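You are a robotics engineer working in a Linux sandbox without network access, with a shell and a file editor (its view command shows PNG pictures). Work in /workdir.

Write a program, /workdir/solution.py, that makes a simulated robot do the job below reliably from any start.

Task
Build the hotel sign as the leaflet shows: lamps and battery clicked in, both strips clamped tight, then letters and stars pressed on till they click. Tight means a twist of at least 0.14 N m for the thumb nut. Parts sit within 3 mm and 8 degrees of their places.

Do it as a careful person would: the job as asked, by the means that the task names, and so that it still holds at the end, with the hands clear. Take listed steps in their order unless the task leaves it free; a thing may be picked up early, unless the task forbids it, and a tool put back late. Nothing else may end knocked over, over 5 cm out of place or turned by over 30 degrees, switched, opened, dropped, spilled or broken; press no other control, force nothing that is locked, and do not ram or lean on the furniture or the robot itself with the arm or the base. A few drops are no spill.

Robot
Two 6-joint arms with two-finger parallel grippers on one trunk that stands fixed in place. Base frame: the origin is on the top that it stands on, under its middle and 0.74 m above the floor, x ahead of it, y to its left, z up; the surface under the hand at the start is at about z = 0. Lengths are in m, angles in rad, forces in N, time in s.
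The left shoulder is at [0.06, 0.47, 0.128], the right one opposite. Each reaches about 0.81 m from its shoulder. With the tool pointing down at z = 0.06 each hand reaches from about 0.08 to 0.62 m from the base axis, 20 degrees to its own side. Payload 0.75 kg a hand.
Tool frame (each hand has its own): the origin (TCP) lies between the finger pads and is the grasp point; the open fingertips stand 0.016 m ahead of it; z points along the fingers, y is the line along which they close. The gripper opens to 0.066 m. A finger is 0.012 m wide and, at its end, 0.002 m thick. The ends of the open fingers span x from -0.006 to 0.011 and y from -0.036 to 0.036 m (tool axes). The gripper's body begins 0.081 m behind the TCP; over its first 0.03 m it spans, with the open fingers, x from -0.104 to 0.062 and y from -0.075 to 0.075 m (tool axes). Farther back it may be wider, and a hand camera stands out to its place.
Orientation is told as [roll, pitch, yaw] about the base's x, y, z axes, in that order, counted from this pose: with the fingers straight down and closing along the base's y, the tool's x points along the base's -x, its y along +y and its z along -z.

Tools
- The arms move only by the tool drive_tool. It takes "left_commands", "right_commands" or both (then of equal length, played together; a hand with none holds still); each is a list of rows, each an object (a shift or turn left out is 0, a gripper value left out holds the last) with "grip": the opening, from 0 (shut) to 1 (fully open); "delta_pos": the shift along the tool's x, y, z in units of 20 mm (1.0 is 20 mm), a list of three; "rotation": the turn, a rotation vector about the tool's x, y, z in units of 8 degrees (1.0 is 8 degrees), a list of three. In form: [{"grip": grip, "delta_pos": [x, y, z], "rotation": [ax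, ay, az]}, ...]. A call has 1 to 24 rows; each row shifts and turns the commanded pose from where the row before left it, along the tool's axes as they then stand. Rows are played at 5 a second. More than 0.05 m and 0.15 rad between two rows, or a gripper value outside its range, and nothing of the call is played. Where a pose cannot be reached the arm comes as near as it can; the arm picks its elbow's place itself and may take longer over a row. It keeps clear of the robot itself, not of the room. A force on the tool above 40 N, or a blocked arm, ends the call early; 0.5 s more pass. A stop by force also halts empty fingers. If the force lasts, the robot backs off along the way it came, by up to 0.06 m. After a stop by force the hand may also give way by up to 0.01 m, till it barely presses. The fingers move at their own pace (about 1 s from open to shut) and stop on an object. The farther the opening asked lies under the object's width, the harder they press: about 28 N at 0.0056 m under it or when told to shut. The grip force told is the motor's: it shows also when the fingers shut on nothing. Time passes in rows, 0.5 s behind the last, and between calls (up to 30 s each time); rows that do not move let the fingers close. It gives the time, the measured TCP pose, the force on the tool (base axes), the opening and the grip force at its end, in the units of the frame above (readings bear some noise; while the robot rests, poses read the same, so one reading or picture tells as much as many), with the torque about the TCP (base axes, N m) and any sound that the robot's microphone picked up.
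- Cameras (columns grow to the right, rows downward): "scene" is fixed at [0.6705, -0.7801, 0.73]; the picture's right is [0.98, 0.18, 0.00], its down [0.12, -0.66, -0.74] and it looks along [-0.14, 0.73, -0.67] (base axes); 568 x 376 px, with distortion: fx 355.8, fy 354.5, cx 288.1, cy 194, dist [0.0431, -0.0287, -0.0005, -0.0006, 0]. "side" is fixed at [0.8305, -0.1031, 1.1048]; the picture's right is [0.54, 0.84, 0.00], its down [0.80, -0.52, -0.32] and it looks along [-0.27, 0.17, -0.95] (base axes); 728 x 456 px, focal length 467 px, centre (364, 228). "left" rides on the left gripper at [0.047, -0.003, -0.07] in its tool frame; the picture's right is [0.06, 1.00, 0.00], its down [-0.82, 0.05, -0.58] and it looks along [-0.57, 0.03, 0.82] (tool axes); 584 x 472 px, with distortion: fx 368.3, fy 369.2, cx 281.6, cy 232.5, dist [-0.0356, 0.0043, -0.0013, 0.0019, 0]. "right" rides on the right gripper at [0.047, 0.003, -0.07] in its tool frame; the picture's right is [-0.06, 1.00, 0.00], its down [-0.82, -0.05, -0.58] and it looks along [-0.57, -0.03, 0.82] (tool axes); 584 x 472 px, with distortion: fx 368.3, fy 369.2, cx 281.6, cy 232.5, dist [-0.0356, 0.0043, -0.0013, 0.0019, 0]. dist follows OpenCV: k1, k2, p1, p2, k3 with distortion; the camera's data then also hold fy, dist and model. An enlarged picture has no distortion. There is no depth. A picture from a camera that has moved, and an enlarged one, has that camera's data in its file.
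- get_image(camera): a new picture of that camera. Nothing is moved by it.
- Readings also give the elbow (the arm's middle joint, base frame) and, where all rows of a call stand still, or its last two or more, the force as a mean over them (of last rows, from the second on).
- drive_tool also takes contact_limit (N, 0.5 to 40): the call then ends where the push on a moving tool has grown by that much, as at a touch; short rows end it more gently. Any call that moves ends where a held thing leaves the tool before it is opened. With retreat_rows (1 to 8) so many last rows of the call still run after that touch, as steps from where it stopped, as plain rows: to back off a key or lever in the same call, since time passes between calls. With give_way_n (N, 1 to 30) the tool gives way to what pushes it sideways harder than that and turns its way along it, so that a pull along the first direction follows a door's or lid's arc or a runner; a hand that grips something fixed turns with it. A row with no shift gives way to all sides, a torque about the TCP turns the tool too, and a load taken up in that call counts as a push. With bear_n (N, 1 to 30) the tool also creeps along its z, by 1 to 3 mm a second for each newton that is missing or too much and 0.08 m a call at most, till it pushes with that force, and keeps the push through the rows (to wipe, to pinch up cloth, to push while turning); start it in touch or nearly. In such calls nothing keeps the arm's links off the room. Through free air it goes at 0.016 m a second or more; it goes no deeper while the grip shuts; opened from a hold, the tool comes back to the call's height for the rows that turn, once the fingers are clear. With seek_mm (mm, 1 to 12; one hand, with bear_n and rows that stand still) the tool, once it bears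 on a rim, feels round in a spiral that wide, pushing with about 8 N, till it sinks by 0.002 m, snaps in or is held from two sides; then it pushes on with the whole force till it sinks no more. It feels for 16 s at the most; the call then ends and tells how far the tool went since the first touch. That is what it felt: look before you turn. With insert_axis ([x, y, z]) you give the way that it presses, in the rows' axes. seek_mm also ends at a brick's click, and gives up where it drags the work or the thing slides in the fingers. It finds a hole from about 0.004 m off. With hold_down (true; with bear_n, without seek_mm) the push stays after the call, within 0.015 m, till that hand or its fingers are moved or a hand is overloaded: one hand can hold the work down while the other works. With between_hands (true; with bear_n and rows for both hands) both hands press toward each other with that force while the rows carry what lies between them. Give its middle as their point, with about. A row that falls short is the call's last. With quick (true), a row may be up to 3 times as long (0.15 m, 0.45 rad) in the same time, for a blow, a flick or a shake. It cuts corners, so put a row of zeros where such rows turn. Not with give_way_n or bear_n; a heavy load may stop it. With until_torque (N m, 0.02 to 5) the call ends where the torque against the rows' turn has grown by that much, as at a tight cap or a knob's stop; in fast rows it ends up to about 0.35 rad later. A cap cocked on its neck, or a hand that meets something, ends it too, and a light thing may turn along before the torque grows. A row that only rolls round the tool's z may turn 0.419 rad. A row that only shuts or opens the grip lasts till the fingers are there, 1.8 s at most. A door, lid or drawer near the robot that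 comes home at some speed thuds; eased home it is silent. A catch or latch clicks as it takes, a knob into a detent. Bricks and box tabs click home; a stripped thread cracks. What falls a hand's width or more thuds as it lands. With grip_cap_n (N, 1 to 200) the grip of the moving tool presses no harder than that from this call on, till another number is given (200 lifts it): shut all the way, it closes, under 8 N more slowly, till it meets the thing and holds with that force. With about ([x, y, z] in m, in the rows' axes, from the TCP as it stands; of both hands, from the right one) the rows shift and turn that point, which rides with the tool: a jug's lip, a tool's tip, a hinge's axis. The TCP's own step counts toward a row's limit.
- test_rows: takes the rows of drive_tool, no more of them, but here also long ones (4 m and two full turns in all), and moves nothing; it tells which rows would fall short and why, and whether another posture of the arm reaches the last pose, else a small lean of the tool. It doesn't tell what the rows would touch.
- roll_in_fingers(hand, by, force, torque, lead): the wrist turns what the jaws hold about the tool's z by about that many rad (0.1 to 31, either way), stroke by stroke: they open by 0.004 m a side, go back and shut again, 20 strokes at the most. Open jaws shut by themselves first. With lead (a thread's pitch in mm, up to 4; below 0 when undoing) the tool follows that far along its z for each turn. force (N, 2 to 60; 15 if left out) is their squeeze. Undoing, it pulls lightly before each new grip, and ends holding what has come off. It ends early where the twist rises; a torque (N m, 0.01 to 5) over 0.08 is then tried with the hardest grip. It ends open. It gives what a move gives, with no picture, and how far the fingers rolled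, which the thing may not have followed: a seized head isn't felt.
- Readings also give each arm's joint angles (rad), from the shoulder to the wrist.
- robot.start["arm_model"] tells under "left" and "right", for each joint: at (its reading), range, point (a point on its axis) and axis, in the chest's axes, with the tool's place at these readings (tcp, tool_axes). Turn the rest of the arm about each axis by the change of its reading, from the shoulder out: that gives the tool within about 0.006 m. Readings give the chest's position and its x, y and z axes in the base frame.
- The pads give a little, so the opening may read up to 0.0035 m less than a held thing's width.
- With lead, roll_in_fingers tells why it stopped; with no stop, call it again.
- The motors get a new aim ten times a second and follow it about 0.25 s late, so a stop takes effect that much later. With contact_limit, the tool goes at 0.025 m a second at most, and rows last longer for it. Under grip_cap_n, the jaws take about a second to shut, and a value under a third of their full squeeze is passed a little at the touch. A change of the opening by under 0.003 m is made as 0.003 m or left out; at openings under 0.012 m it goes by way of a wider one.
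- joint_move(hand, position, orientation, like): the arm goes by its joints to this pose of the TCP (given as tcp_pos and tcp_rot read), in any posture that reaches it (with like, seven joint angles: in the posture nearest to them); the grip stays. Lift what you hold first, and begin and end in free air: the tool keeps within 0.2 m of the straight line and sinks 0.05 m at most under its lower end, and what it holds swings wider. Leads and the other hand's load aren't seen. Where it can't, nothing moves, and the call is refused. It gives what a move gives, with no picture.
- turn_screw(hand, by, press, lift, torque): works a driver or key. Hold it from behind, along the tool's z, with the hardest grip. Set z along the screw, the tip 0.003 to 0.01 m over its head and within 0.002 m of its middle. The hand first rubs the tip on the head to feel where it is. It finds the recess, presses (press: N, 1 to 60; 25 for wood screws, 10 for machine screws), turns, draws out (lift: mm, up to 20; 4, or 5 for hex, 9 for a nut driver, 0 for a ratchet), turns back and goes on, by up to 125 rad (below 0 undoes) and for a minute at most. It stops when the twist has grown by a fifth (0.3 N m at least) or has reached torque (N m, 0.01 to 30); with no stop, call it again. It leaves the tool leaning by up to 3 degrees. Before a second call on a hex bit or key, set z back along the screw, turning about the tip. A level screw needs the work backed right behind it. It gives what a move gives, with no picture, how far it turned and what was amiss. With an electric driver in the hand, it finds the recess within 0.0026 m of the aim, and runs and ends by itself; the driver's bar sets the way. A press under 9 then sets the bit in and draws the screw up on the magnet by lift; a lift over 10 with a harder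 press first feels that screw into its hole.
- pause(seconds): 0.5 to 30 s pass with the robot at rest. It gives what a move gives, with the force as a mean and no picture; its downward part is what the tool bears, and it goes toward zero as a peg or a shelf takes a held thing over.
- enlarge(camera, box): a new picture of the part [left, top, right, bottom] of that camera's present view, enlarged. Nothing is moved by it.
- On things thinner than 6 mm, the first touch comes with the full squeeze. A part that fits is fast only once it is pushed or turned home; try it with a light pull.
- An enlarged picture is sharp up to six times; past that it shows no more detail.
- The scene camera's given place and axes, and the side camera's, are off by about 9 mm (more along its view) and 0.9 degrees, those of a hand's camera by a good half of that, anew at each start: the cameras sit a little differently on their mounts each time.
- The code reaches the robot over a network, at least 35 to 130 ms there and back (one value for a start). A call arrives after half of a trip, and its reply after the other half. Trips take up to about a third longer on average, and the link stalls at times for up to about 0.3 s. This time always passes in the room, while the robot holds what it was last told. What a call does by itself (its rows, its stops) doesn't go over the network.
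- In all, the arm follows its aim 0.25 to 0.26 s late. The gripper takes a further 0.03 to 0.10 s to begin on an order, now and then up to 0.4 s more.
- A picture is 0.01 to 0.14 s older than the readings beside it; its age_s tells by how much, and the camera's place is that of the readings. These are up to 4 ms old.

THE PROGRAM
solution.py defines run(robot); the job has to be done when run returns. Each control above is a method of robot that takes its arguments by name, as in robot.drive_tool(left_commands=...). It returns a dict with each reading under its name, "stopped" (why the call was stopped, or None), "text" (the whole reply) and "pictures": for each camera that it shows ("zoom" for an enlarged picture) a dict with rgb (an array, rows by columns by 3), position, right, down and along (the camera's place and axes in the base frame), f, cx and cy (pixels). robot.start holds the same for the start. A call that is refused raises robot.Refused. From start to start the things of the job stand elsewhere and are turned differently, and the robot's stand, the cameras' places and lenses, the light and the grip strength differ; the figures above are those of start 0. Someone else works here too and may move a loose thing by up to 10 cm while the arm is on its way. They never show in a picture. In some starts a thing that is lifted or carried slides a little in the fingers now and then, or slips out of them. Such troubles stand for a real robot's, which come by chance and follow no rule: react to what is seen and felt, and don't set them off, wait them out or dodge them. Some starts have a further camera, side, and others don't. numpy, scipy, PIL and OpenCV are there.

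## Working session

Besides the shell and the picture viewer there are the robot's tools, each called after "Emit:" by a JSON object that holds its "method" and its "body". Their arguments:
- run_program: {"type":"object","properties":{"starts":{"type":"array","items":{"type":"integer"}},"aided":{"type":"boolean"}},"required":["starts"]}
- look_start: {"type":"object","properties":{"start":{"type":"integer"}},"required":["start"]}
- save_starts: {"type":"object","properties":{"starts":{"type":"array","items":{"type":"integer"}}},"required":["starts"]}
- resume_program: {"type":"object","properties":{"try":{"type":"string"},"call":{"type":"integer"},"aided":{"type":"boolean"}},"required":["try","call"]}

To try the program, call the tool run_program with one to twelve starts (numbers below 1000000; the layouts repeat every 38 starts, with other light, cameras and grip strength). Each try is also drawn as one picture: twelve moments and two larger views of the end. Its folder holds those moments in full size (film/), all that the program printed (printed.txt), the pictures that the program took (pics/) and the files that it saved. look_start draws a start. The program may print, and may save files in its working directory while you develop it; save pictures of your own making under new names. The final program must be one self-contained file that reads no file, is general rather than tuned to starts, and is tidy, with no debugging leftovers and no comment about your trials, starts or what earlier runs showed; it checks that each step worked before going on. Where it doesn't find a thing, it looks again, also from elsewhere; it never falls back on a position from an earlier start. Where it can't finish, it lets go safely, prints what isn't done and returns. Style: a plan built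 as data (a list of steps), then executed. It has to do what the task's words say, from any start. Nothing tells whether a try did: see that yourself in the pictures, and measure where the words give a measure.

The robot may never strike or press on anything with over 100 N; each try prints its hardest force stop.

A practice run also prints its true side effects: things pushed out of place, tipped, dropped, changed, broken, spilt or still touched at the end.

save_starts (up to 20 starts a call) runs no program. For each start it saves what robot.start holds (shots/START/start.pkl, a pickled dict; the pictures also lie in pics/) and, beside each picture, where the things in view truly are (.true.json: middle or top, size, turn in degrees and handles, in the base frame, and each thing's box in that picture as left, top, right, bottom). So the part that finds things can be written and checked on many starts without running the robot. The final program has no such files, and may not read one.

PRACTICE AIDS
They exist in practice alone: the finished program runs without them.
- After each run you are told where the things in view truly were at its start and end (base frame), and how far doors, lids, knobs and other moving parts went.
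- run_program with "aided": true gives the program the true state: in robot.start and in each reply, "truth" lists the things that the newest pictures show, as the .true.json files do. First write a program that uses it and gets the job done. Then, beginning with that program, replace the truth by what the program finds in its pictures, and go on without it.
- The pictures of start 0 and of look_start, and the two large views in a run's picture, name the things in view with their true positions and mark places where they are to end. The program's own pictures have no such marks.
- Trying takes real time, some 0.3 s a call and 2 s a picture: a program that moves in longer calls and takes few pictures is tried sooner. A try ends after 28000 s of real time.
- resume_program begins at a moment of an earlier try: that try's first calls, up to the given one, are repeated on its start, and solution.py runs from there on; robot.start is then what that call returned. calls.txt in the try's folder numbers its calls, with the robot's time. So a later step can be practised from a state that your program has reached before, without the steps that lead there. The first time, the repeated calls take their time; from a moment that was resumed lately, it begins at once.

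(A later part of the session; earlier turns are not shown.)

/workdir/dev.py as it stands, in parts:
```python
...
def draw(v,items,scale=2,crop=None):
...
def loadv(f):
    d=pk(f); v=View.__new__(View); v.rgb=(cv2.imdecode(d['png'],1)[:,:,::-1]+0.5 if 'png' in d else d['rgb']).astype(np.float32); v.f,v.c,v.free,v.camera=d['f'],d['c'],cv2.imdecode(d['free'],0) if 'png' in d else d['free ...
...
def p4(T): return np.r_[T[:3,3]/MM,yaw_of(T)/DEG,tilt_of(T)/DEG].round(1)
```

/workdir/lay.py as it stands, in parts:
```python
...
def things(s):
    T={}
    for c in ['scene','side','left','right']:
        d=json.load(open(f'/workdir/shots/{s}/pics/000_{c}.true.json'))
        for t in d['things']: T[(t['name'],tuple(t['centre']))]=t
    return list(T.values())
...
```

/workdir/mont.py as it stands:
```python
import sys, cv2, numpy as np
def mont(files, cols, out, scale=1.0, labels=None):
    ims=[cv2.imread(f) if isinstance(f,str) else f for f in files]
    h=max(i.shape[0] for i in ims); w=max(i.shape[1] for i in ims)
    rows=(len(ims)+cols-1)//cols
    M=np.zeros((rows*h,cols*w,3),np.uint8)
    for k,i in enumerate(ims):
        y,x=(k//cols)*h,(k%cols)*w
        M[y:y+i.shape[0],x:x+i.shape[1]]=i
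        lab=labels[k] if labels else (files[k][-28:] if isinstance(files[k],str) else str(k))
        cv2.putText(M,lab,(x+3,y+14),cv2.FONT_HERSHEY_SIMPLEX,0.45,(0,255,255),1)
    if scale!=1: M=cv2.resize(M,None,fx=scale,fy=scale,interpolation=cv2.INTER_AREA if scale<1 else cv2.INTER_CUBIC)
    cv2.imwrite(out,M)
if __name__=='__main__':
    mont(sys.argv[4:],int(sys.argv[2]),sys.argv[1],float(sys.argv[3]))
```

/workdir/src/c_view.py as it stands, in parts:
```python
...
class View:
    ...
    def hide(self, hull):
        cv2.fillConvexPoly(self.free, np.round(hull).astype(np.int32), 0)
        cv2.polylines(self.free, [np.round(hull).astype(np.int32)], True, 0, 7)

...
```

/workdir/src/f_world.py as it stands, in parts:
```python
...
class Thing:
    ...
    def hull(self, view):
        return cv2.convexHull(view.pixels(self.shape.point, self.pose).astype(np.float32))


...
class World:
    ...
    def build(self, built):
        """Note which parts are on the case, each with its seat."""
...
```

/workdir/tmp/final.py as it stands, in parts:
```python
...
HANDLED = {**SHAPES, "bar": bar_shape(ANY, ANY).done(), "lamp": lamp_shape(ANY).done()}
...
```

```bash
cd /workdir && python3 - <<'E'
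import cv2,glob,numpy as np
fs=[glob.glob('runs/031_start67/v%03d_*.jpg'%n)[0] for n in (125,126,127,131,134,135)]
ims=[cv2.imread(f) for f in fs]
cv2.imwrite('tmp/o.png',np.vstack([np.hstack(ims[:3]),np.hstack(ims[3:])]))
E
```

```text
(no output)
```

View /workdir/tmp/o.png

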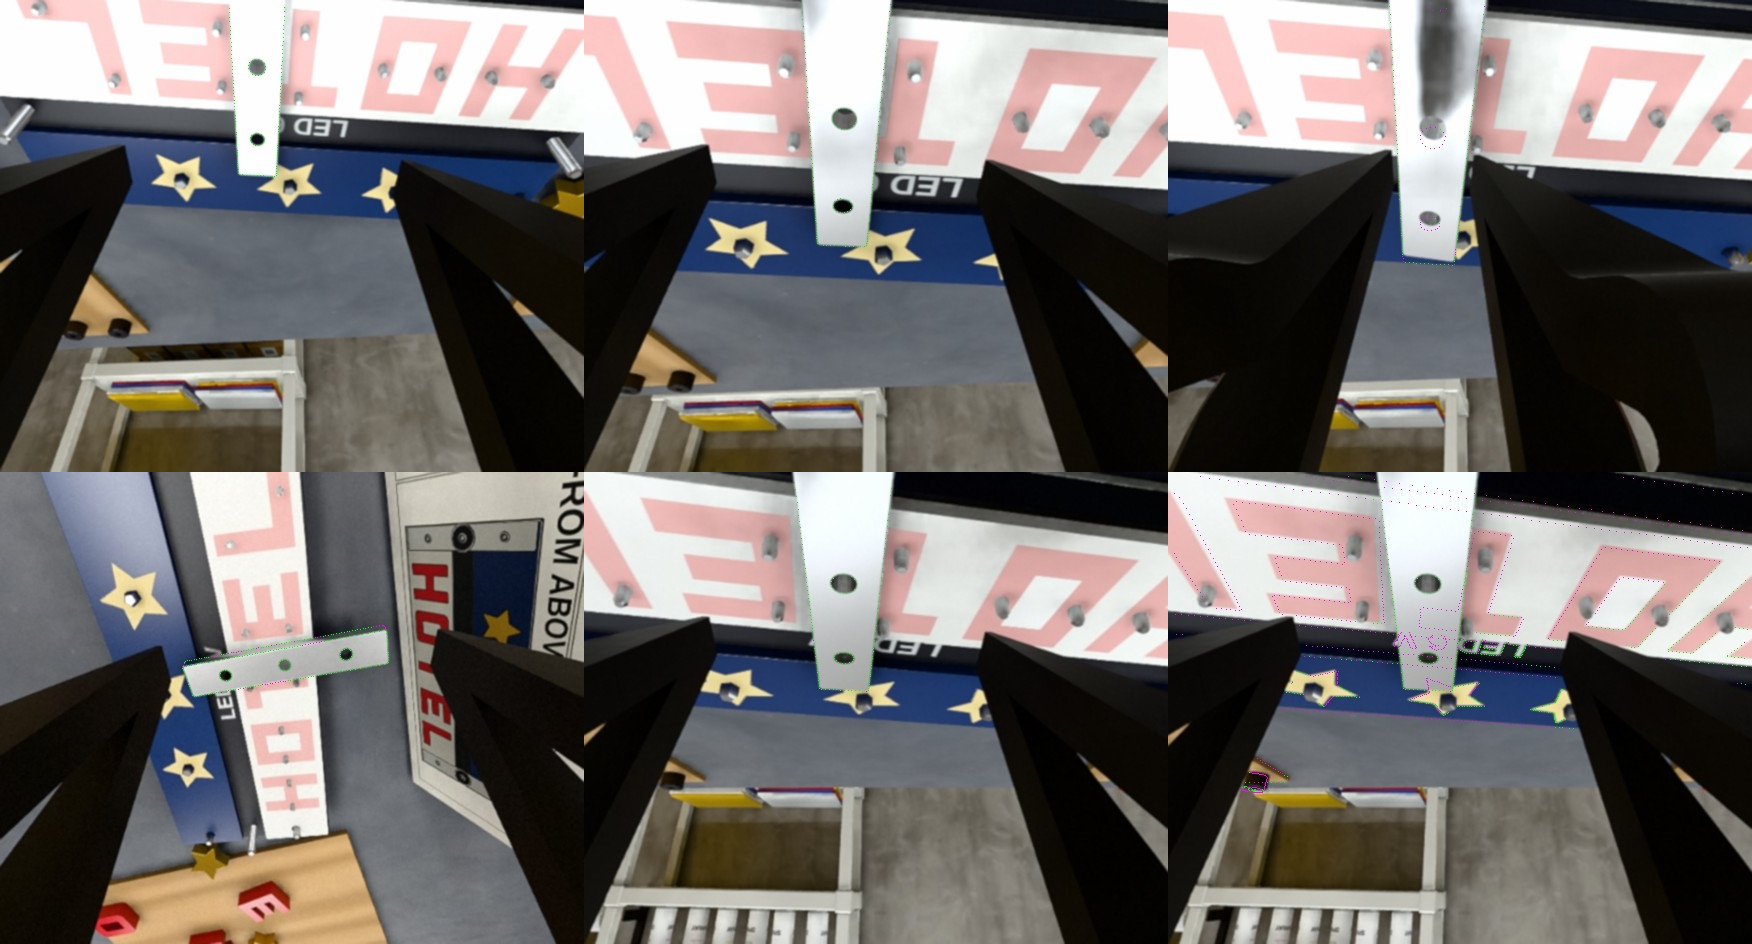

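```bash
cd /workdir && awk '/^STEP 10/{p=1} p' runs/031_start70/log.txt | grep -v "^     " | cut -c1-190 | awk '/sight/{n++; if(n>14 && n%12) next} !/sight/{n=0} {print}' | head -120
```

```text
STEP 10 lay on a clamp bar call 364 t 372.6 cpu 68 MB 242
  route bar [ 406 -283   16   91    0] ('right', 'lean', 0, 'open', 35, 'tip', [0, 0, -2], 'elbow 1.66')
  thing 0.97 [ 409.8 -279.6   14.4   90.1    0.1] change [ 3.3 -3.7 -2.  -0.   0.4 -1.1] v130
  thing 0.94 [ 410.1 -279.3   13.5   90.2    0.5] change [ 0.3 -0.4 -0.8 -0.4 -0.   0.1] v131
  load 0.88 K [ 2.8 -0.  13.3] v132
  onward 0.0 ([376, -237, 27, 93, 0], 'SEAT', 'lean', 1, 'elbow 1.64') tip [ 0.   1.2 -2.2] firm [0.]
  sight 0.86 rel [-1.8  0.6 64.   1.   0.3  0. ] K [ 2.7 -0.1 13.3] case 0.96 [ 369.7 -106.5    0.    92.5    0.2] v133
  sight 0.86 rel [-1.5  0.4 40.   0.4  0.3 -0.1] K [ 3.3 -0.1 13. ] case 0.95 [ 369.4 -106.6   -0.3   92.4    0.2] v134
  sight 0.84 rel [-0.9  0.4 25.8  0.5  0.2  0. ] K [ 3.4 -0.1 12.6] case 0.89 [ 369.5 -106.4    0.4   92.3    0.2] v135
  sight 0.85 rel [ 0.  -0.8 24.6  0.1 -0.1  0.1] K [ 3.5 -0.1 12.5] case 0.95 [ 369.5 -106.5   -0.2   92.3    0.2] v136
  sight 0.83 rel [-0.8 -0.3 14.1  1.3  0.4  0.2] K [ 3.3 -0.1 12.4] case 0.94 [ 369.2 -105.9    0.    92.2    0.2] v137
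  sight 0.85 rel [-0.1 -0.9  2.2  0.2  0.6 -0.2] K [ 2.7 -0.  12.8] case 0.91 [ 368.7 -105.5    0.1   92.2    0.2] v138
  laid rel [-0.2  0.2 -2.  -0.7 -0.1 -0.5] case 0.96 [ 369.3 -105.6    0.1   92.5    0.2] v139
  KEPT bar [-131.2    0.2   27.    -0.5    0. ] v140
STEP 11 lay on a clamp bar call 389 t 392.8 cpu 71 MB 242
  route bar [ 422 -337   17   77    0] ('right', 'lean', -28, 'open', 35, 'tip', [0, -2, -1], 'elbow 2.02')
  thing 0.97 [ 425.1 -331.    15.2   77.8    0.1] change [ 6.5 -1.1 -1.5  0.  -0.4  1.2] v141
  thing 0.98 [ 424.5 -330.6   14.7   77.9    0.1] change [ 0.3  0.6 -0.5 -0.1 -0.   0.1] v142
  load 0.89 K [ 3.9 -0.1 13.5] v143
  onward 5.7 ([366, -34, 31, 152, 0], 'REST', 'lean', -28, 'elbow 1.48') tip [ 0.2 -0.9 -1.8] firm [0.]
  route bar [361 -30  27 153   0] ('left', 'lean', -15, 'open', 35, 'tip', [0, 1, 3], 'elbow 0.69')
  thing 0.98 [369.7 -34.2  25.6 152.1   0.1] change [-9.4 -0.2 -1.4 -0.1 -0.  -0.4] v144
  route bar [370 -34  26 152   0] ('left', 'lean', -15, 'open', 35, 'tip', [0, 1, 3], 'elbow 0.61')
  thing 0.98 [369.2 -34.3  25.3 152.2   0.1] change [ 0.4  0.3 -0.3  0.  -0.   0.1] v145
  thing 0.97 [368.6 -33.8  24.5 152.    0.1] change [ 0.8 -0.2 -0.7 -0.   0.  -0.2] v146
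  load 0.90 K [ 5.3 -0.  17.1] v147
  onward 0.4 ([364, 25, 27, -88, 0], 'SEAT', 'lean', -15, 'elbow 1.04') tip [-0.   0.8  1.9] firm [0.]
   case 0.10 None err [-0.1  0.3  0.2 -0.1 -0.5  1.6] v148
!!! TROUBLE in sight the case can't be made out v149
  onward 1.7 ([413, 243, 6, 0, 0], 'REST', 'lean', -15, 'elbow 1.43') tip [-0.1  0.4  2.5] firm [0.]
   case 0.70 [ 373.5 -107.6   -0.1   92.4    0.3] err [ 2.   0.3 -0.4 -5.5  0.2  1.8] v150
  shots v151
  route bar [412 243   6   0   0] ('left', 'lean', 0, 'open', 35, 'tip', [0, 0, -1], 'elbow 1.56')
  thing 0.98 [411.8 244.    3.8   0.2   0.4] change [-0.4  1.2 -1.7  0.4 -0.  -0.2] v152
  thing 0.99 [411.5 243.5   3.9   0.1   0.3] change [-0.2 -0.6  0.1 -0.1  0.  -0.1] v153
  load 0.96 K [ 3.5  0.  16.1] v154
  onward 0.1 ([368, 23, 27, -88, 0], 'SEAT', 'lean', 0, 'elbow 0.85') tip [-0.   0.5  0.6] firm [0.]
  sight 0.80 rel [ 0.4  5.9 85.6 -1.2  1.1 -0.2] K [ 3.2  0.1 16.5] case 0.78 [ 369.3 -104.6   -0.3   93.3    1.2] v155
  sight 0.88 rel [-1.7  0.1 34.8  0.1 -0.1  0. ] K [ 3.   0.1 16.6] case 0.64 [ 368.9 -104.7    0.1   93.3    0.6] v156
  sight 0.91 rel [-0.5 -0.4 23.1 -0.4  0.5 -0.2] K [ 3.1  0.1 16.6] case 0.60 [ 368.7 -104.5   -0.1   93.5    0.5] v157
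  sight 0.89 rel [ 2.3  1.4 25.3  0.2 -0.4  0. ] K [ 3.3  0.  16.2] case 0.58 [ 368.8 -105.5   -0.2   93.7    0.6] v158
  sight 0.89 rel [ 1.   0.  24.2 -0.  -0.2 -0. ] K [ 3.2  0.1 16.3] case 0.58 [ 368.7 -104.9    0.2   93.7    0.3] v159
  sight 0.89 rel [ 0.8 -0.2 23.5 -0.3 -0.  -0.1] K [ 3.2  0.1 16.4] case 0.57 [ 368.9 -105.     0.2   93.7    0.4] v160
  sight 0.89 rel [ 1.  -0.3 23.2 -0.3  0.   0. ] K [ 3.2  0.1 16.4] case 0.58 [ 368.6 -104.7    0.4   93.6    0.3] v161
  sight 0.88 rel [-0.7 -0.7 26.4 -0.6  0.5  0.3] K [ 3.2  0.1 16.3] case 0.60 [ 368.6 -105.2   -1.6   93.5    0.5] v162
  sight 0.90 rel [ 1.2  2.2 24.3  0.5 -0.  -0.3] K [ 3.2  0.1 16.4] case 0.57 [ 368.8 -104.8    0.2   93.8    0.3] v163
  sight 0.91 rel [-1.1  1.3 24.8  0.5  0.6  0.1] K [ 3.2  0.1 16.4] case 0.56 [ 369.1 -105.5    0.    93.8    0.4] v164
  sight 0.91 rel [-1.1  1.3 24.9  0.6  0.5  0. ] K [ 3.1  0.1 16.4] case 0.57 [ 369.  -105.2   -0.    93.9    0.4] v165
  sight 0.91 rel [ 0.8  1.4 25.8  0.4 -0.  -0.2] K [ 3.2  0.1 16.4] case 0.58 [ 368.6 -105.2    0.1   93.8    0.4] v166
  sight 0.89 rel [ 2.9  2.7 24.9  0.7 -0.4 -0. ] K [ 3.3  0.  15.9] case 0.57 [ 368.6 -105.1    0.6   93.8    0.5] v167
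  sight 0.90 rel [ 3.1  2.8 24.8  0.7 -0.5  0.2] K [ 3.5  0.  15.8] case 0.56 [ 368.3 -104.6    0.3   93.7    0.4] v168
  sight 0.91 rel [ 1.   3.5 25.6  0.8  0.5  0.1] K [ 3.2  0.1 16.2] case 0.59 [ 368.8 -103.4    0.3   93.9    0.3] v178
  sight 0.89 rel [-0.9  2.3 28.1  0.6  0.8  0.3] K [ 3.2  0.1 16.2] case 0.62 [ 366.4 -105.6   -0.6   93.3    0.4] v190
  sight 0.90 rel [ 1.9  1.5 25.9  0.2  1.2  0.1] K [ 3.4 -0.  15.5] case 0.59 [ 367.  -103.     0.7   93.8    0.3] v202
  sight 0.90 rel [ 1.9  3.  26.9  0.1  2.  -0.1] K [ 3.4 -0.  15.4] case 0.65 [ 365.4 -101.8   -0.    93.8    0.4] v214
!!! TROUBLE in enter the bar doesn't go on v217
  onward 1.5 ([300, 418, 0, 0, 0], 'REST', 'lean', 1, 'elbow 2.26') tip [ 0.   0.5 -0.1] firm [0.]
   case 0.69 [ 367.4 -102.1   -0.    93.6    0.2] err [ 3.   0.4 -0.6 -5.5  0.2  1.7] v218
  confirm star True 0.66 [457.  317.9   5.9  51.6   0.4] v219
  confirm star True 0.80 [473.1 374.9   5.3  48.7  22. ] v220
  shots v221
  route bar [302 417   0   0   0] ('left', 'lean', 0, 'open', 35, 'tip', [0, 0, -1], 'elbow 2.24')
  thing 0.97 [297.9 418.3   1.8   0.3   0.4] change [-4.5  0.9  1.8  0.3  0.2  0.1] v222
  thing 0.98 [300.  417.7   1.3   0.3   0.4] change [ 2.1 -0.6 -0.5 -0.1  0.1 -0. ] v223
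  load 0.92 K [ 4.  -0.2 17. ] v224
  onward 0.2 ([359, 29, 27, -86, 0], 'SEAT', 'lean', 3, 'elbow 0.97') tip [ 0.1 -0.   1.5] firm [0.]
  sight 0.80 rel [-0.9  3.8 77.8  0.4  0.4  0.5] K [ 3.8 -0.1 17.3] case 0.79 [365.5 -99.4   0.1  93.7   0.4] v225
  sight 0.89 rel [-3.6 -0.5 33.6 -0.2  0.9  0.2] K [ 3.7 -0.1 17.4] case 0.67 [ 366.  -100.8   -0.3   93.7    0.4] v226
  sight 0.89 rel [-1.5 -0.2 24.7 -0.3  0.6 -0.1] K [ 3.7 -0.2 17.2] case 0.64 [ 366.6 -101.     0.3   93.9    0.5] v227
  sight 0.89 rel [ 0.1  0.6 24.7 -0.  -0.  -0.1] K [ 3.9 -0.2 16.9] case 0.65 [ 366.4 -100.8    0.1   93.9    0.3] v228
  sight 0.90 rel [ 0.1  0.6 24.5  0.1 -0.3 -0.1] K [ 4.  -0.2 16.8] case 0.65 [ 366.1 -100.8   -0.    93.9    0.2] v229
  sight 0.90 rel [ 0.1  0.6 24.5  0.2 -0.4 -0.1] K [ 4.  -0.2 16.8] case 0.65 [ 366.3 -101.1   -0.    93.9    0.2] v230
  sight 0.90 rel [ 0.1  0.6 24.6  0.2 -0.3 -0.1] K [ 4.  -0.2 16.8] case 0.66 [ 366.3 -101.    -0.    93.9    0.2] v231
  sight 0.90 rel [ 0.1  0.7 24.5  0.1 -0.5  0.2] K [ 4.  -0.2 16.8] case 0.65 [ 366.8 -100.7   -0.1   93.9    0.2] v232
  sight 0.90 rel [ 0.1  0.7 24.7  0.  -0.5  0. ] K [ 4.  -0.2 16.8] case 0.66 [ 366.2 -101.    -0.    93.9    0.2] v233
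  sight 0.92 rel [-0.   0.8 24.5  1.  -0.5  0.4] K [ 3.9 -0.2 16.7] case 0.67 [ 366.2 -100.9   -0.1   93.9    0.2] v234
  sight 0.91 rel [-0.1  0.8 24.7  1.4 -0.5  0.4] K [ 3.8 -0.2 16.6] case 0.67 [ 366.1 -101.    -0.    93.9    0.3] v235
  sight 0.90 rel [ 0.3  0.6 24.6  1.8 -0.9  0.2] K [ 3.9 -0.2 16.4] case 0.65 [ 366.7 -100.5   -0.1   93.8    0.1] v236
  sight 0.90 rel [-0.5  3.5 25.9  2.3 -0.8 -0.3] K [ 3.8 -0.1 16.5] case 0.66 [ 367.  -101.1   -0.    94.2    0.3] v237
  sight 0.90 rel [ 1.5  0.8 25.4  1.9 -1.3  0.6] K [ 3.9 -0.2 16.3] case 0.68 [ 366.3 -100.5   -0.3   93.8    0.2] v238
  sight 0.88 rel [ 0.4  1.1 24.8  1.8 -1.6  0.1] K [ 3.9 -0.1 16.3] case 0.67 [ 366.5 -100.2    0.2   93.9    0. ] v248
  sight 0.90 rel [-1.2  4.8 26.2 -0.2 -0.3  0.2] K [ 3.8 -0.  16.4] case 0.70 [ 366.3 -101.1    0.    94.4    0.6] v260
  sight 0.82 rel [ 0.9  1.4 25.  -3.1 -2.7 -0.3] K [ 3.7 -0.  16.4] case 0.68 [364.9 -98.7  -0.1  93.7   0.2] v272
  sight 0.89 rel [ 3.7  1.4 25.6  0.1 -1.9  0.5] K [ 4.  -0.1 15.8] case 0.66 [365.1 -97.8   0.3  93.9   0.3] v284
  sight 0.87 rel [ 3.9  4.8 28.1 -1.5 -1.1  0.4] K [ 3.9 -0.  16. ] case 0.71 [364.7 -99.8   0.1  94.1   0.4] v296
  sight 0.89 rel [ 0.7  2.1 27.5 -2.2  0.7 -0. ] K [ 3.8  0.  16. ] case 0.69 [364.  -99.2   0.3  94.3   0.6] v308
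!!! TROUBLE in enter the bar doesn't go on v311
  onward 1.5 ([300, 418, 0, 0, 0], 'REST', 'lean', -2, 'elbow 2.26') tip [-0.   0.2  0.5] firm [0.]
   case 0.70 [ 366.2 -101.4    0.    93.7    0.4] err [ 3.4  0.5 -0.7 -5.7  0.2  1.7] v312
  confirm star True 0.68 [452.7 323.3   7.7  51.5   0.7] v313
  confirm star True 0.83 [467.8 381.3   5.6  49.8  14.4] v314
  shots v315
  route bar [302 418   0   0   0] ('left', 'lean', 0, 'open', 35, 'tip', [0, 0, -1], 'elbow 2.24')
  thing 0.97 [298.6 421.4   0.8   0.1   0.9] change [-3.6  3.6  0.8  0.9  0.2  0.3] v316
  thing 0.96 [301.2 420.2   0.9  -0.2   0.8] change [ 2.6 -1.2  0.2 -0.1  0.1 -0.2] v317
  load 0.92 K [ 2.7 -0.4 18. ] v318
  onward 0.4 ([358, 29, 27, -86, 0], 'SEAT', 'lean', -5, 'elbow 1.00') tip [0.2 1.4 2.5] firm [0.]
  sight 0.77 rel [-0.2  4.4 77.7  0.9 -1.   0.6] K [ 2.6 -0.4 18.1] case 0.79 [364.3 -98.5  -0.1  93.8   0.6] v319
  sight 0.89 rel [-5.3 -2.4 33.6 -0.6  1.  -0. ] K [ 2.4 -0.3 18.5] case 0.70 [ 365.5 -100.5    0.1   93.8    0.3] v320
  sight 0.87 rel [-1.8 -0.1 25.  -0.5  0.4  0. ] K [ 2.4 -0.4 18.2] case 0.69 [ 365.1 -100.9   -0.    93.9    0.3] v321
  sight 0.89 rel [-1.2  0.3 24.9 -0.3  0.2  0.1] K [ 2.5 -0.4 18. ] case 0.70 [ 365.4 -101.1    0.1   93.9    0.3] v322
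  sight 0.83 rel [-0.3  0.1 25.1 -0.4 -0.2  0.1] K [ 2.4 -0.4 18.1] case 0.72 [ 365.7 -101.    -0.1   93.9    0.4] v323
  sight 0.86 rel [-0.1  0.1 24.8 -0.5 -0.3  0.1] K [ 2.4 -0.4 18.1] case 0.73 [ 365.3 -101.2   -0.1   93.8    0.4] v324
  sight 0.84 rel [-0.2 -0.1 24.3 -0.3 -0.5 -0. ] K [ 2.2 -0.4 18. ] case 0.73 [ 365.6 -101.4    0.    93.9    0.4] v325
  sight 0.85 rel [-0.2 -0.2 24.2 -0.2 -0.6 -0. ] K [ 2.1 -0.4 18. ] case 0.72 [ 365.7 -101.4    0.1   93.9    0.4] v326
  sight 0.86 rel [-0.2 -0.1 24.1 -0.1 -0.7 -0.1] K [ 2.1 -0.3 18. ] case 0.72 [ 365.7 -101.6    0.    93.9    0.4] v327
  sight 0.86 rel [-0.4  2.1 24.   0.7 -0.8 -0.1] K [ 2.2 -0.4 17.8] case 0.72 [ 365.8 -101.1    0.5   93.9    0.5] v328
  sight 0.85 rel [-4.1  3.4 12.4 -0.9  0.9 -0.1] K [ 2.4 -0.4 17.8] case 0.74 [ 365.8 -104.1   -1.    94.1    0.7] v329
  sight 0.86 rel [-3.6  3.2  7.1 -2.3  0.7 -0.7] K [ 1.9 -0.4 16.8] case 0.76 [ 365.8 -104.    -0.5   94.3    0.7] v330
  sight 0.86 rel [-2.6  4.2 11.9 -2.1 -0.5 -1.6] K [ 2.  -0.3 16.6] case 0.74 [ 366.7 -104.3    0.3   94.6    0.6] v331
  sight 0.86 rel [-1.9  3.3 25.1 -3.5  0.   0.1] K [ 2.1 -0.3 16.3] case 0.73 [ 365.6 -104.3   -0.1   94.7    0.6] v332
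  sight 0.89 rel [-1.3 -0.  25.5 -0.2  0.5 -0. ] K [ 2.1 -0.4 15.9] case 0.63 [ 366.6 -104.7   -0.1   94.3    0.1] v342
  sight 0.81 rel [ 1.6 -1.5 27.4 -4.5 -0.6  0.3] K [ 1.8 -0.3 15.8] case 0.74 [ 365.9 -104.2    0.4   94.6    0.2] v354
  sight 0.84 rel [ 0.8  1.5 26.  -0.5  0.3 -0.2] K [ 1.5 -0.2 16. ] case 0.72 [ 366.1 -104.8   -0.2   95.     0.6] v366
  sight 0.86 rel [ 0.8  1.6 27.  -0.3 -0.3 -0.1] K [ 2.  -0.3 15.3] case 0.72 [ 365.5 -104.4    0.    95.1    0.4] v378
  sight 0.87 rel [-1.3  4.6 25.8 -2.2 -1.5  0.3] K [ 2.  -0.2 15.3] case 0.75 [ 364.9 -106.9    0.2   94.8    0.4] v390
  sight 0.87 rel [ 2.1  1.4 26.8  0.2 -1.   0.3] K [ 2.1 -0.2 15. ] case 0.72 [ 365.5 -106.     0.1   94.8    0.4] v402
!!! TROUBLE in enter the bar doesn't go on v404
  onward 1.6 ([300, 418, 1, 0, 0], 'REST', 'lean', 4, 'elbow 2.26') tip [ 0.2  1.9 -0.4] firm [0.]
   case 0.73 [ 365.5 -106.4    0.6   93.9    0.7] err [ 3.6  0.6 -0.6 -5.7 -0.1  1.8] v405
```

```bash
cd /workdir && cat > tmp/m.py <<'E'
import cv2,glob,numpy as np,sys
from mont import mont
fs=[glob.glob('runs/%s/v%03d_*.jpg'%(sys.argv[1],int(n)))[0] for n in sys.argv[2:]]
mont(fs,3 if len(fs)!=4 else 2,'tmp/o.png',1.0,[f.split('/')[-1] for f in fs])
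E
export PYTHONPATH=$PYTHONPATH:.; python3 tmp/m.py 031_start70 146 148 150 155 159 230; n=$(grep -n "v147" runs/031_start70/log.txt | cut -d: -f1); sed -n "$((n-3)),$((n+16))p" runs/031_start70/log.txt | cut -c1-250; grep -n " err " runs/031_start70/log.txt | head -30 | cut -c1-150
```

```text
     l glide #413 t 416.1 tip [369.  -34.8  27.2] dq [  0   9  62  -3 -75  21] lag [-3 -3  7 -3 -5  4] F [ 7.9 -8.  14.4] Mz -0.09 w 35.4 0.4  
     l grip #414 t 417.0 tip [367.9 -35.1  27.3] dq [-1  0  0 -2  2  3] lag [-2 -3  7 -1 -7  1] F [-1.9  3.5  6.8] Mz 0.09 w 19.0 29.0  
     l glide #415 t 418.2 tip [368.6 -29.6  64.8] dq [  5 -16 -97   9 129 -24] lag [  4 -51 -20  -3   7  -4] F [ 0.9 -1.7 -5.1] Mz 0.01 w 19.0 28.8  
  load 0.90 K [ 5.3 -0.  17.1] v147
  onward 0.4 ([364, 25, 27, -88, 0], 'SEAT', 'lean', -15, 'elbow 1.04') tip [-0.   0.8  1.9] firm [0.]
     l glide #417 t 419.0 tip [369.  -28.   71.4] dq [  2   4 -30   1  33 -10] lag [  2  -6 -15   2   5  -1] F [-9.  11.9 -2.2] Mz 0.0 w 19.0 28.5  
     l jump #418 t 421.5 tip [352.6  26.8  89.8] dq [ -135  -287   459   466  -173 -2268] lag [ -3 -43 -15   7   8  -4] F [-0.4  2.4 -5.4] Mz -0.04 w 19.0 28.6  
   case 0.10 None err [-0.1  0.3  0.2 -0.1 -0.5  1.6] v148
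!!! TROUBLE in sight the case can't be made out v149
     l grip #420 t 424.9 tip [352.   26.7  90.9] dq [-2 -1 -2  2  4  0] lag [ -1 -42 -13   5   4  -4] F [ 0.8  0.4 -4.4] Mz -0.03 w 19.0 28.9  
  onward 1.7 ([413, 243, 6, 0, 0], 'REST', 'lean', -15, 'elbow 1.43') tip [-0.1  0.4  2.5] firm [0.]
     l jump #421 t 426.5 tip [413.5 228.9  76. ] dq [  383  -168   335   -35    96 -1139] lag [  5 -45   3  -4   5  -5] F [ 8.4 -6.9 -2.7] Mz -0.09 w 19.0 29.0  
     l glide #422 t 427.7 tip [412.3 243.3  21.8] dq [  26   33  140    7 -185  -23] lag [ 1  2 -1  3 -4 -7] F [ 1.1 -1.5  2.9] Mz 0.01 w 19.0 28.5  
     l glide #423 t 429.1 tip [411.8 243.    6.9] dq [  0  23  17   0 -40 -16] lag [-3  3 -4  6  2  2] F [ 1.  -1.5  3.8] Mz 0.07 w 19.0 28.4  
     l grip #424 t 430.4 tip [412.1 243.2   7. ] dq [ 0  0  0  2  0 -1] lag [-3  3 -4  4  2  3] F [-0.1  0.6 -0.4] Mz 0.0 w 35.0 0.1  
     l glide #425 t 431.9 tip [412.3 235.4  74.5] dq [ -14  -79 -117  -12  195   24] lag [ -4 -41 -15  -4   7   6] F [-0.2  0.4 -5. ] Mz -0.04 w 35.0 0.0  
     l jump #426 t 434.6 tip [373.2 449.  219. ] dq [ 605 -532  194 -192  170 2520] lag [  7 -29   1  -7   6   9] F [ 9.  -1.7  2.5] Mz 0.02 w 35.0 0.0  
     r jump #427 t 436.2 tip [ 326.5 -167.   149.3] dq [ 790  375 -232  -17  -60   53] lag [  4  -3 -12   0  -7   3] F [-5.2 -6.2 -2.4] Mz 0.06 w 35.0 0.1  
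     r grip #428 t 437.4 tip [ 326.9 -165.3  149.1] dq [ 2  4 -5  0 -1  2] lag [ 2 -7 -7  0 -6  1] F [-5.2 -6.5 -2.1] Mz 0.0 w 66.0 0.0  
   case 0.70 [ 373.5 -107.6   -0.1   92.4    0.3] err [ 2.   0.3 -0.4 -5.5  0.2  1.8] v150
6:   case 0.86 [457.6 -37.   -0.   32.9   0.1] err [ 1.7  0.1 -0.2 -4.4  0.3 -1.3] v001
8:   case 0.82 [459.4 -39.7   0.1  31.5   0.1] err [ 1.8 -0.2  0.4 -4.7  0.2  0.3] v002
10:   case 0.83 [459.5 -39.1  -0.   31.7   0. ] err [ 1.7 -0.1  0.3 -4.6  0.1  0. ] v003
12:   case 0.85 [459.8 -39.3  -0.1  31.5   0.1] err [ 1.8 -0.1  0.2 -4.7  0.2  0.2] v004
23:   case 0.86 [461.5 -38.2   0.   31.4   0. ] err [-0.6  0.3 -0.  -0.1 -0.4  0.2] v005
25:   case 0.79 [462.9 -37.7  -0.   31.1   0.1] err [-0.5  0.   0.5 -0.  -0.6  0.5] v006
27:   case 0.85 [465.  -38.5  -0.   30.7   0.1] err [-0.3  0.2 -0.1 -0.3 -0.3  1.3] v007
42:   case 0.90 [465.  -38.3   0.2  30.9   0.6] err [ 1.6  0.5 -0.6 -5.1  0.3  1.2] v020
52:   case 0.86 [ 455.6 -102.5    0.    46.3    0.1] err [ 1.6  0.6 -0.6 -4.8  0.1  1.3] v021
56:   case 0.80 [ 455.5 -103.     0.    46.4    0. ] err [-0.2  0.2 -0.1 -0.2 -0.3  1.5] v022
68:   case 0.86 [383.9 -32.3  -0.1  87.3   0.1] err [-0.1 -0.1  0.7 -0.4 -0.7  1.3] v023
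226:   case 0.81 [383.8 -33.3   0.2  86.9   0.5] err [ 1.8  0.8 -0.8 -4.9  0.3  1.6] v077
236:   case 0.83 [ 370.1 -107.9    0.    92.1    0.1] err [ 1.7  0.7 -0.6 -4.7  0.4  1.6] v078
452:   case 0.10 None err [-0.1  0.3  0.2 -0.1 -0.5  1.6] v148
464:   case 0.70 [ 373.5 -107.6   -0.1   92.4    0.3] err [ 2.   0.3 -0.4 -5.5  0.2  1.8] v150
605:   case 0.69 [ 367.4 -102.1   -0.    93.6    0.2] err [ 3.   0.4 -0.6 -5.5  0.2  1.7] v218
801:   case 0.70 [ 366.2 -101.4    0.    93.7    0.4] err [ 3.4  0.5 -0.7 -5.7  0.2  1.7] v312
997:   case 0.73 [ 365.5 -106.4    0.6   93.9    0.7] err [ 3.6  0.6 -0.6 -5.7 -0.1  1.8] v405
1026:   case 0.73 [ 366.  -105.6    0.3   94.     0.6] err [ 3.6  0.6 -0.6 -5.8 -0.4  1.9] v414
1050:   case 0.73 [ 366.6 -105.9    0.1   94.     0.6] err [ 3.6  0.5 -0.6 -5.8 -0.5  1.9] v421
1071:   case 0.73 [ 367.6 -105.1    0.1   94.     0.4] err [ 3.7  0.5 -0.5 -5.9 -0.6  1.9] v428
```

View /workdir/tmp/o.png

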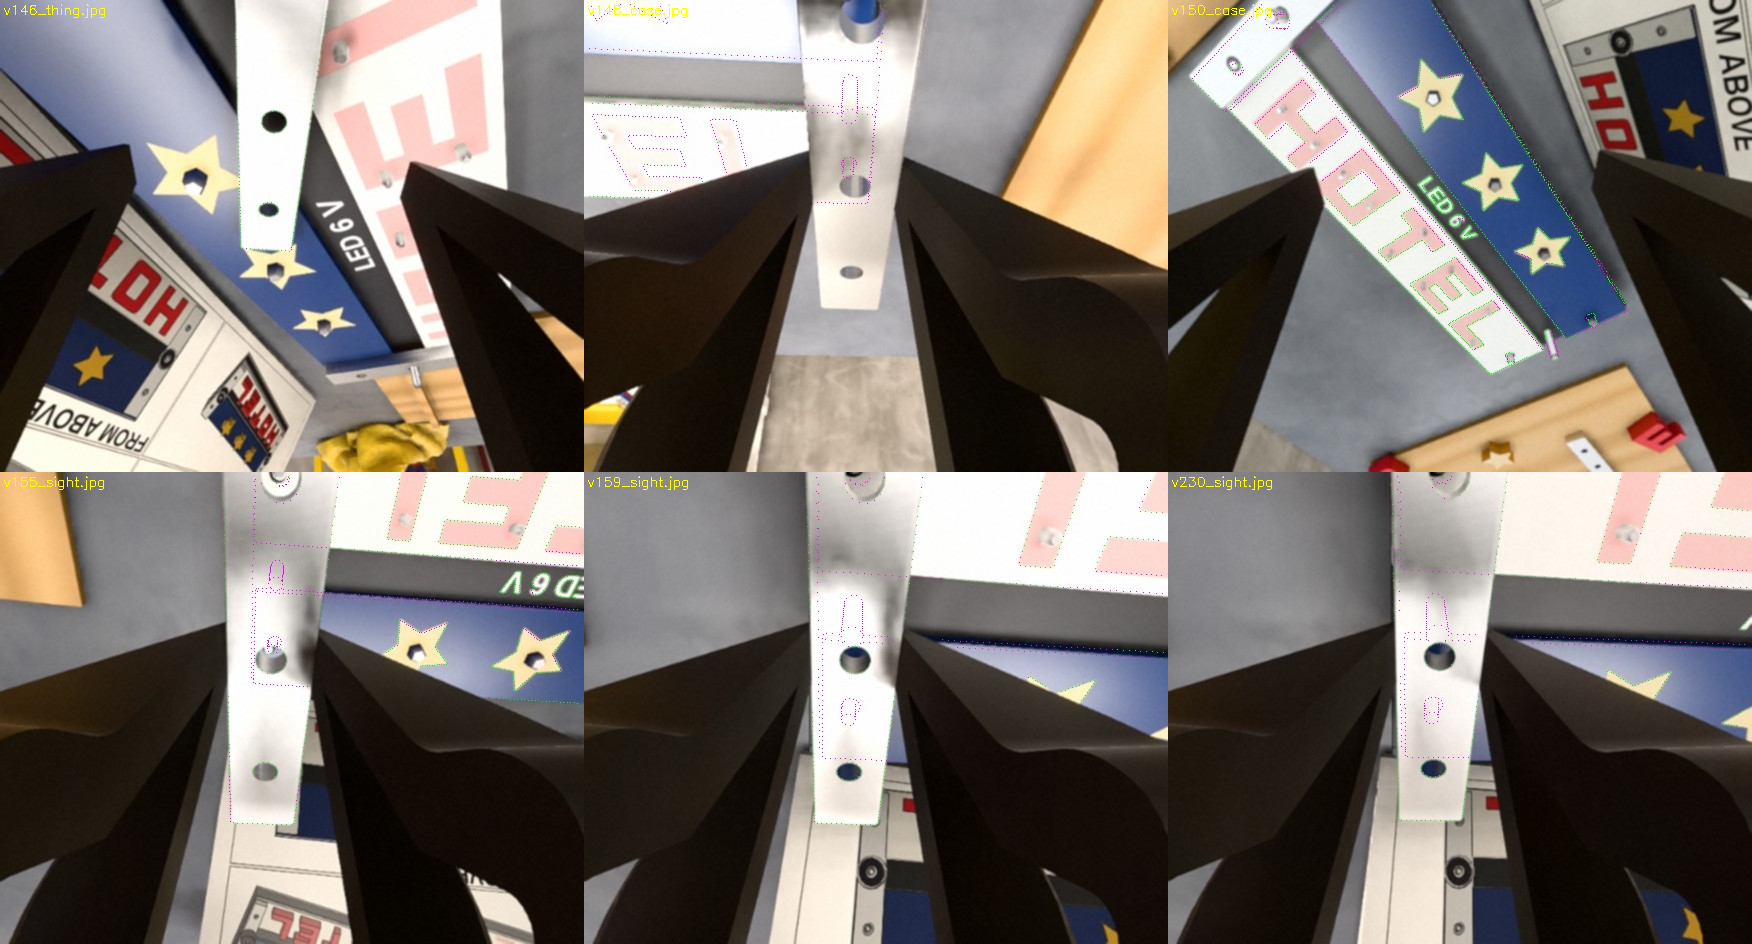

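```bash
cd /workdir && cat dev.py | head -60; cat tmp/t31.py
```

```text
import pickle, glob, sys, time, json
_ns=globals()
for _f in sorted(glob.glob('/workdir/src/[a-m]_*.py')): exec(compile(open(_f).read(),_f,'exec'),_ns)
from mont import mont
def draw(v,items,scale=2,crop=None):
    im=cv2.resize(np.clip(v.rgb,0,255).astype(np.uint8)[:,:,::-1],None,fx=scale,fy=scale,interpolation=cv2.INTER_CUBIC)
    m=cv2.resize(v.free,None,fx=scale,fy=scale,interpolation=cv2.INTER_NEAREST)
    cs,_=cv2.findContours(m,cv2.RETR_LIST,cv2.CHAIN_APPROX_SIMPLE); cv2.drawContours(im,cs,-1,(255,120,0),1)
    for shape,T in items:
        _,uv,n,col,w,J=v.edges(shape,T)
        if not len(uv): continue
        gap,clear=v.match(uv,n,col,2)
        for p,g,c in zip(uv,gap,clear):
            x,y=((p+0.5)*scale-0.5).round().astype(int)
            cv2.rectangle(im,(x,y),(x+(scale>1),y+(scale>1)),(0,255,0) if abs(g)<1 and c>0.4 else (255,0,255),-1)
    if crop is not None:
        x,y,r=[int(k*scale) for k in crop]; im=cv2.copyMakeBorder(im,r,r,r,r,0); x=np.clip(x,0,im.shape[1]-2*r); y=np.clip(y,0,im.shape[0]-2*r); im=im[y:y+2*r,x:x+2*r].copy()
    return im
def rectify(v,T,z,xr,yr,res,grid=10):
    xs=np.arange(xr[0],xr[1],res); ys=np.arange(yr[1],yr[0],-res); X,Y=np.meshgrid(xs,ys)
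    uv=v.pixels(np.stack([X,Y,0*X+z],-1)*MM,T).astype(np.float32)
    im=np.clip(cv2.remap(v.rgb,uv,None,cv2.INTER_CUBIC),0,255).astype(np.uint8)[:,:,::-1].copy()
    if grid:
      for x in np.arange(np.ceil(xr[0]/grid)*grid,xr[1],grid):
        for y in np.arange(np.ceil(yr[0]/grid)*grid,yr[1],grid):
            cv2.drawMarker(im,(int(round((x-xr[0])/res)),int(round((yr[1]-y)/res))),(0,200,0) if abs(x)>1e-6 and abs(y)>1e-6 else (255,0,255),cv2.MARKER_CROSS,5,1)
    return im
def pk(f): return pickle.load(open(f,'rb'))
np.set_printoptions(precision=2,suppress=True,linewidth=160)
def six(d): return np.r_[d[:3]/MM,d[3:]/DEG]
def loadv(f):
    d=pk(f); v=View.__new__(View); v.rgb=(cv2.imdecode(d['png'],1)[:,:,::-1]+0.5 if 'png' in d else d['rgb']).astype(np.float32); v.f,v.c,v.free,v.camera=d['f'],d['c'],cv2.imdecode(d['free'],0) if 'png' in d else d['free'],d['camera']; v.built=d.get('built'); v.size=np.array(v.rgb.shape[1::-1]); v.plans={}; v.seeming=[]; return v,d['poses']
class FakeRobot:
    def __init__(s,n): s.start=pk(f'/workdir/shots/{n}/start.pkl')
def restore(run,k):
    import __main__
    for n in ('Thing','Shape','Hand'): setattr(__main__,n,globals()[n])
    class U(pickle.Unpickler):
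        def find_class(s,m,n): return globals()[n] if n in('Thing','Shape','Hand') else super().find_class(m,n)
    st=U(open(f'/workdir/runs/{run}/step{k:02d}.pkl','rb')).load(); b=Builder.__new__(Builder); b.robot=None; b.world=World(); b.scene=np.zeros(3); b.failed=[]; b.trying=[]; b.deeper=Counter(); b.expected=st['expected']
    for k,T,tr,m in st['things']:
        t=Thing(k,T); t.misses=m; b.world.things.append(t)
        if tr: t.shape=TRAY
    b.world.build(st['built']); hs=[]
    for d in st['hands']:
        h=Hand.__new__(Hand); h.__dict__.update(d); h.reply=dict(stopped=None); hs.append(h)
    b.hands=b.left,b.right=tuple(hs); c=b.calibration=Calibration(b.hands); c.state[:]=st['cal'][0]; c.doubt=st['cal'][1]; c.known=True
    b.ease={h:Ease(h,b.world.of('leaflet')) for h in b.hands}; return b
def p4(T): return np.r_[T[:3,3]/MM,yaw_of(T)/DEG,tilt_of(T)/DEG].round(1)
from dev import *
ims=[]
for a in sys.argv[1:]:
    f,kind=a.split(':')
    v,P=loadv(glob.glob('runs/'+f+'_*.pkl')[0])
    c=v.pixels(np.array([[0,0,0.007]]),P[0])[0]
    im=draw(v,[(SHAPES[kind],P[0])],2,(c[0],c[1],120)); cv2.putText(im,f,(5,15),0,0.5,(0,255,255))
    ims.append(im)
while len(ims)%4: ims.append(0*ims[0])
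rows=[np.hstack(ims[i:i+4]) for i in range(0,len(ims),4)]
cv2.imwrite('tmp/o.png',np.vstack(rows))
```

```bash
cd /workdir && export PYTHONPATH=$PYTHONPATH:. && cat > tmp/t40.py <<'E'
from dev import *
def get(run,n):
    v,P=loadv(glob.glob('runs/%s/v%03d_*.pkl'%(run,n))[0]); w=World(); w.things=[Thing('case',P[-1])]; w.build(v.built); return v,P,w
if __name__=='__main__':
    v,P,w=get('031_start70',159); print([(k,p4(T)) for k,T in v.built])
    v.hide(Thing('bar',P[0]).hull(v))
    a=draw(v,[(w.things[0].shape,P[1]),(HANDLED['bar'],P[0])],2)
    v,P,w=get('031_start70',150)
    b=draw(v,[(w.things[0].shape,P[0])],2)
    cv2.imwrite('tmp/o.png',np.hstack([a[:700,300:],b[:700,:900]]))
E
python3 tmp/t40.py
```

```text
[('lamp', array([-76. , -35. ,   6.2,   0. ,   0. ])), ('lamp', array([  0. , -35. ,   6.2,   0. ,   0. ])), ('lamp', array([ 76. , -35. ,   6.2,   0. ,   0. ])), ('lamp', array([-30. ,  35. ,   6.2,   0. ,   0. ])), ('battery', array([ 62. ,  35. ,   6.2, 180. ,   0. ])), ('letter strip', array([  0.2, -35.3,  22. ,  -0.2,   0. ])), ('star strip', array([-0.7, 35.5, 22. , -0.1,  0. ])), ('bar', array([-131.2,    0.2,   27. ,   -0.5,    0. ]))]
```

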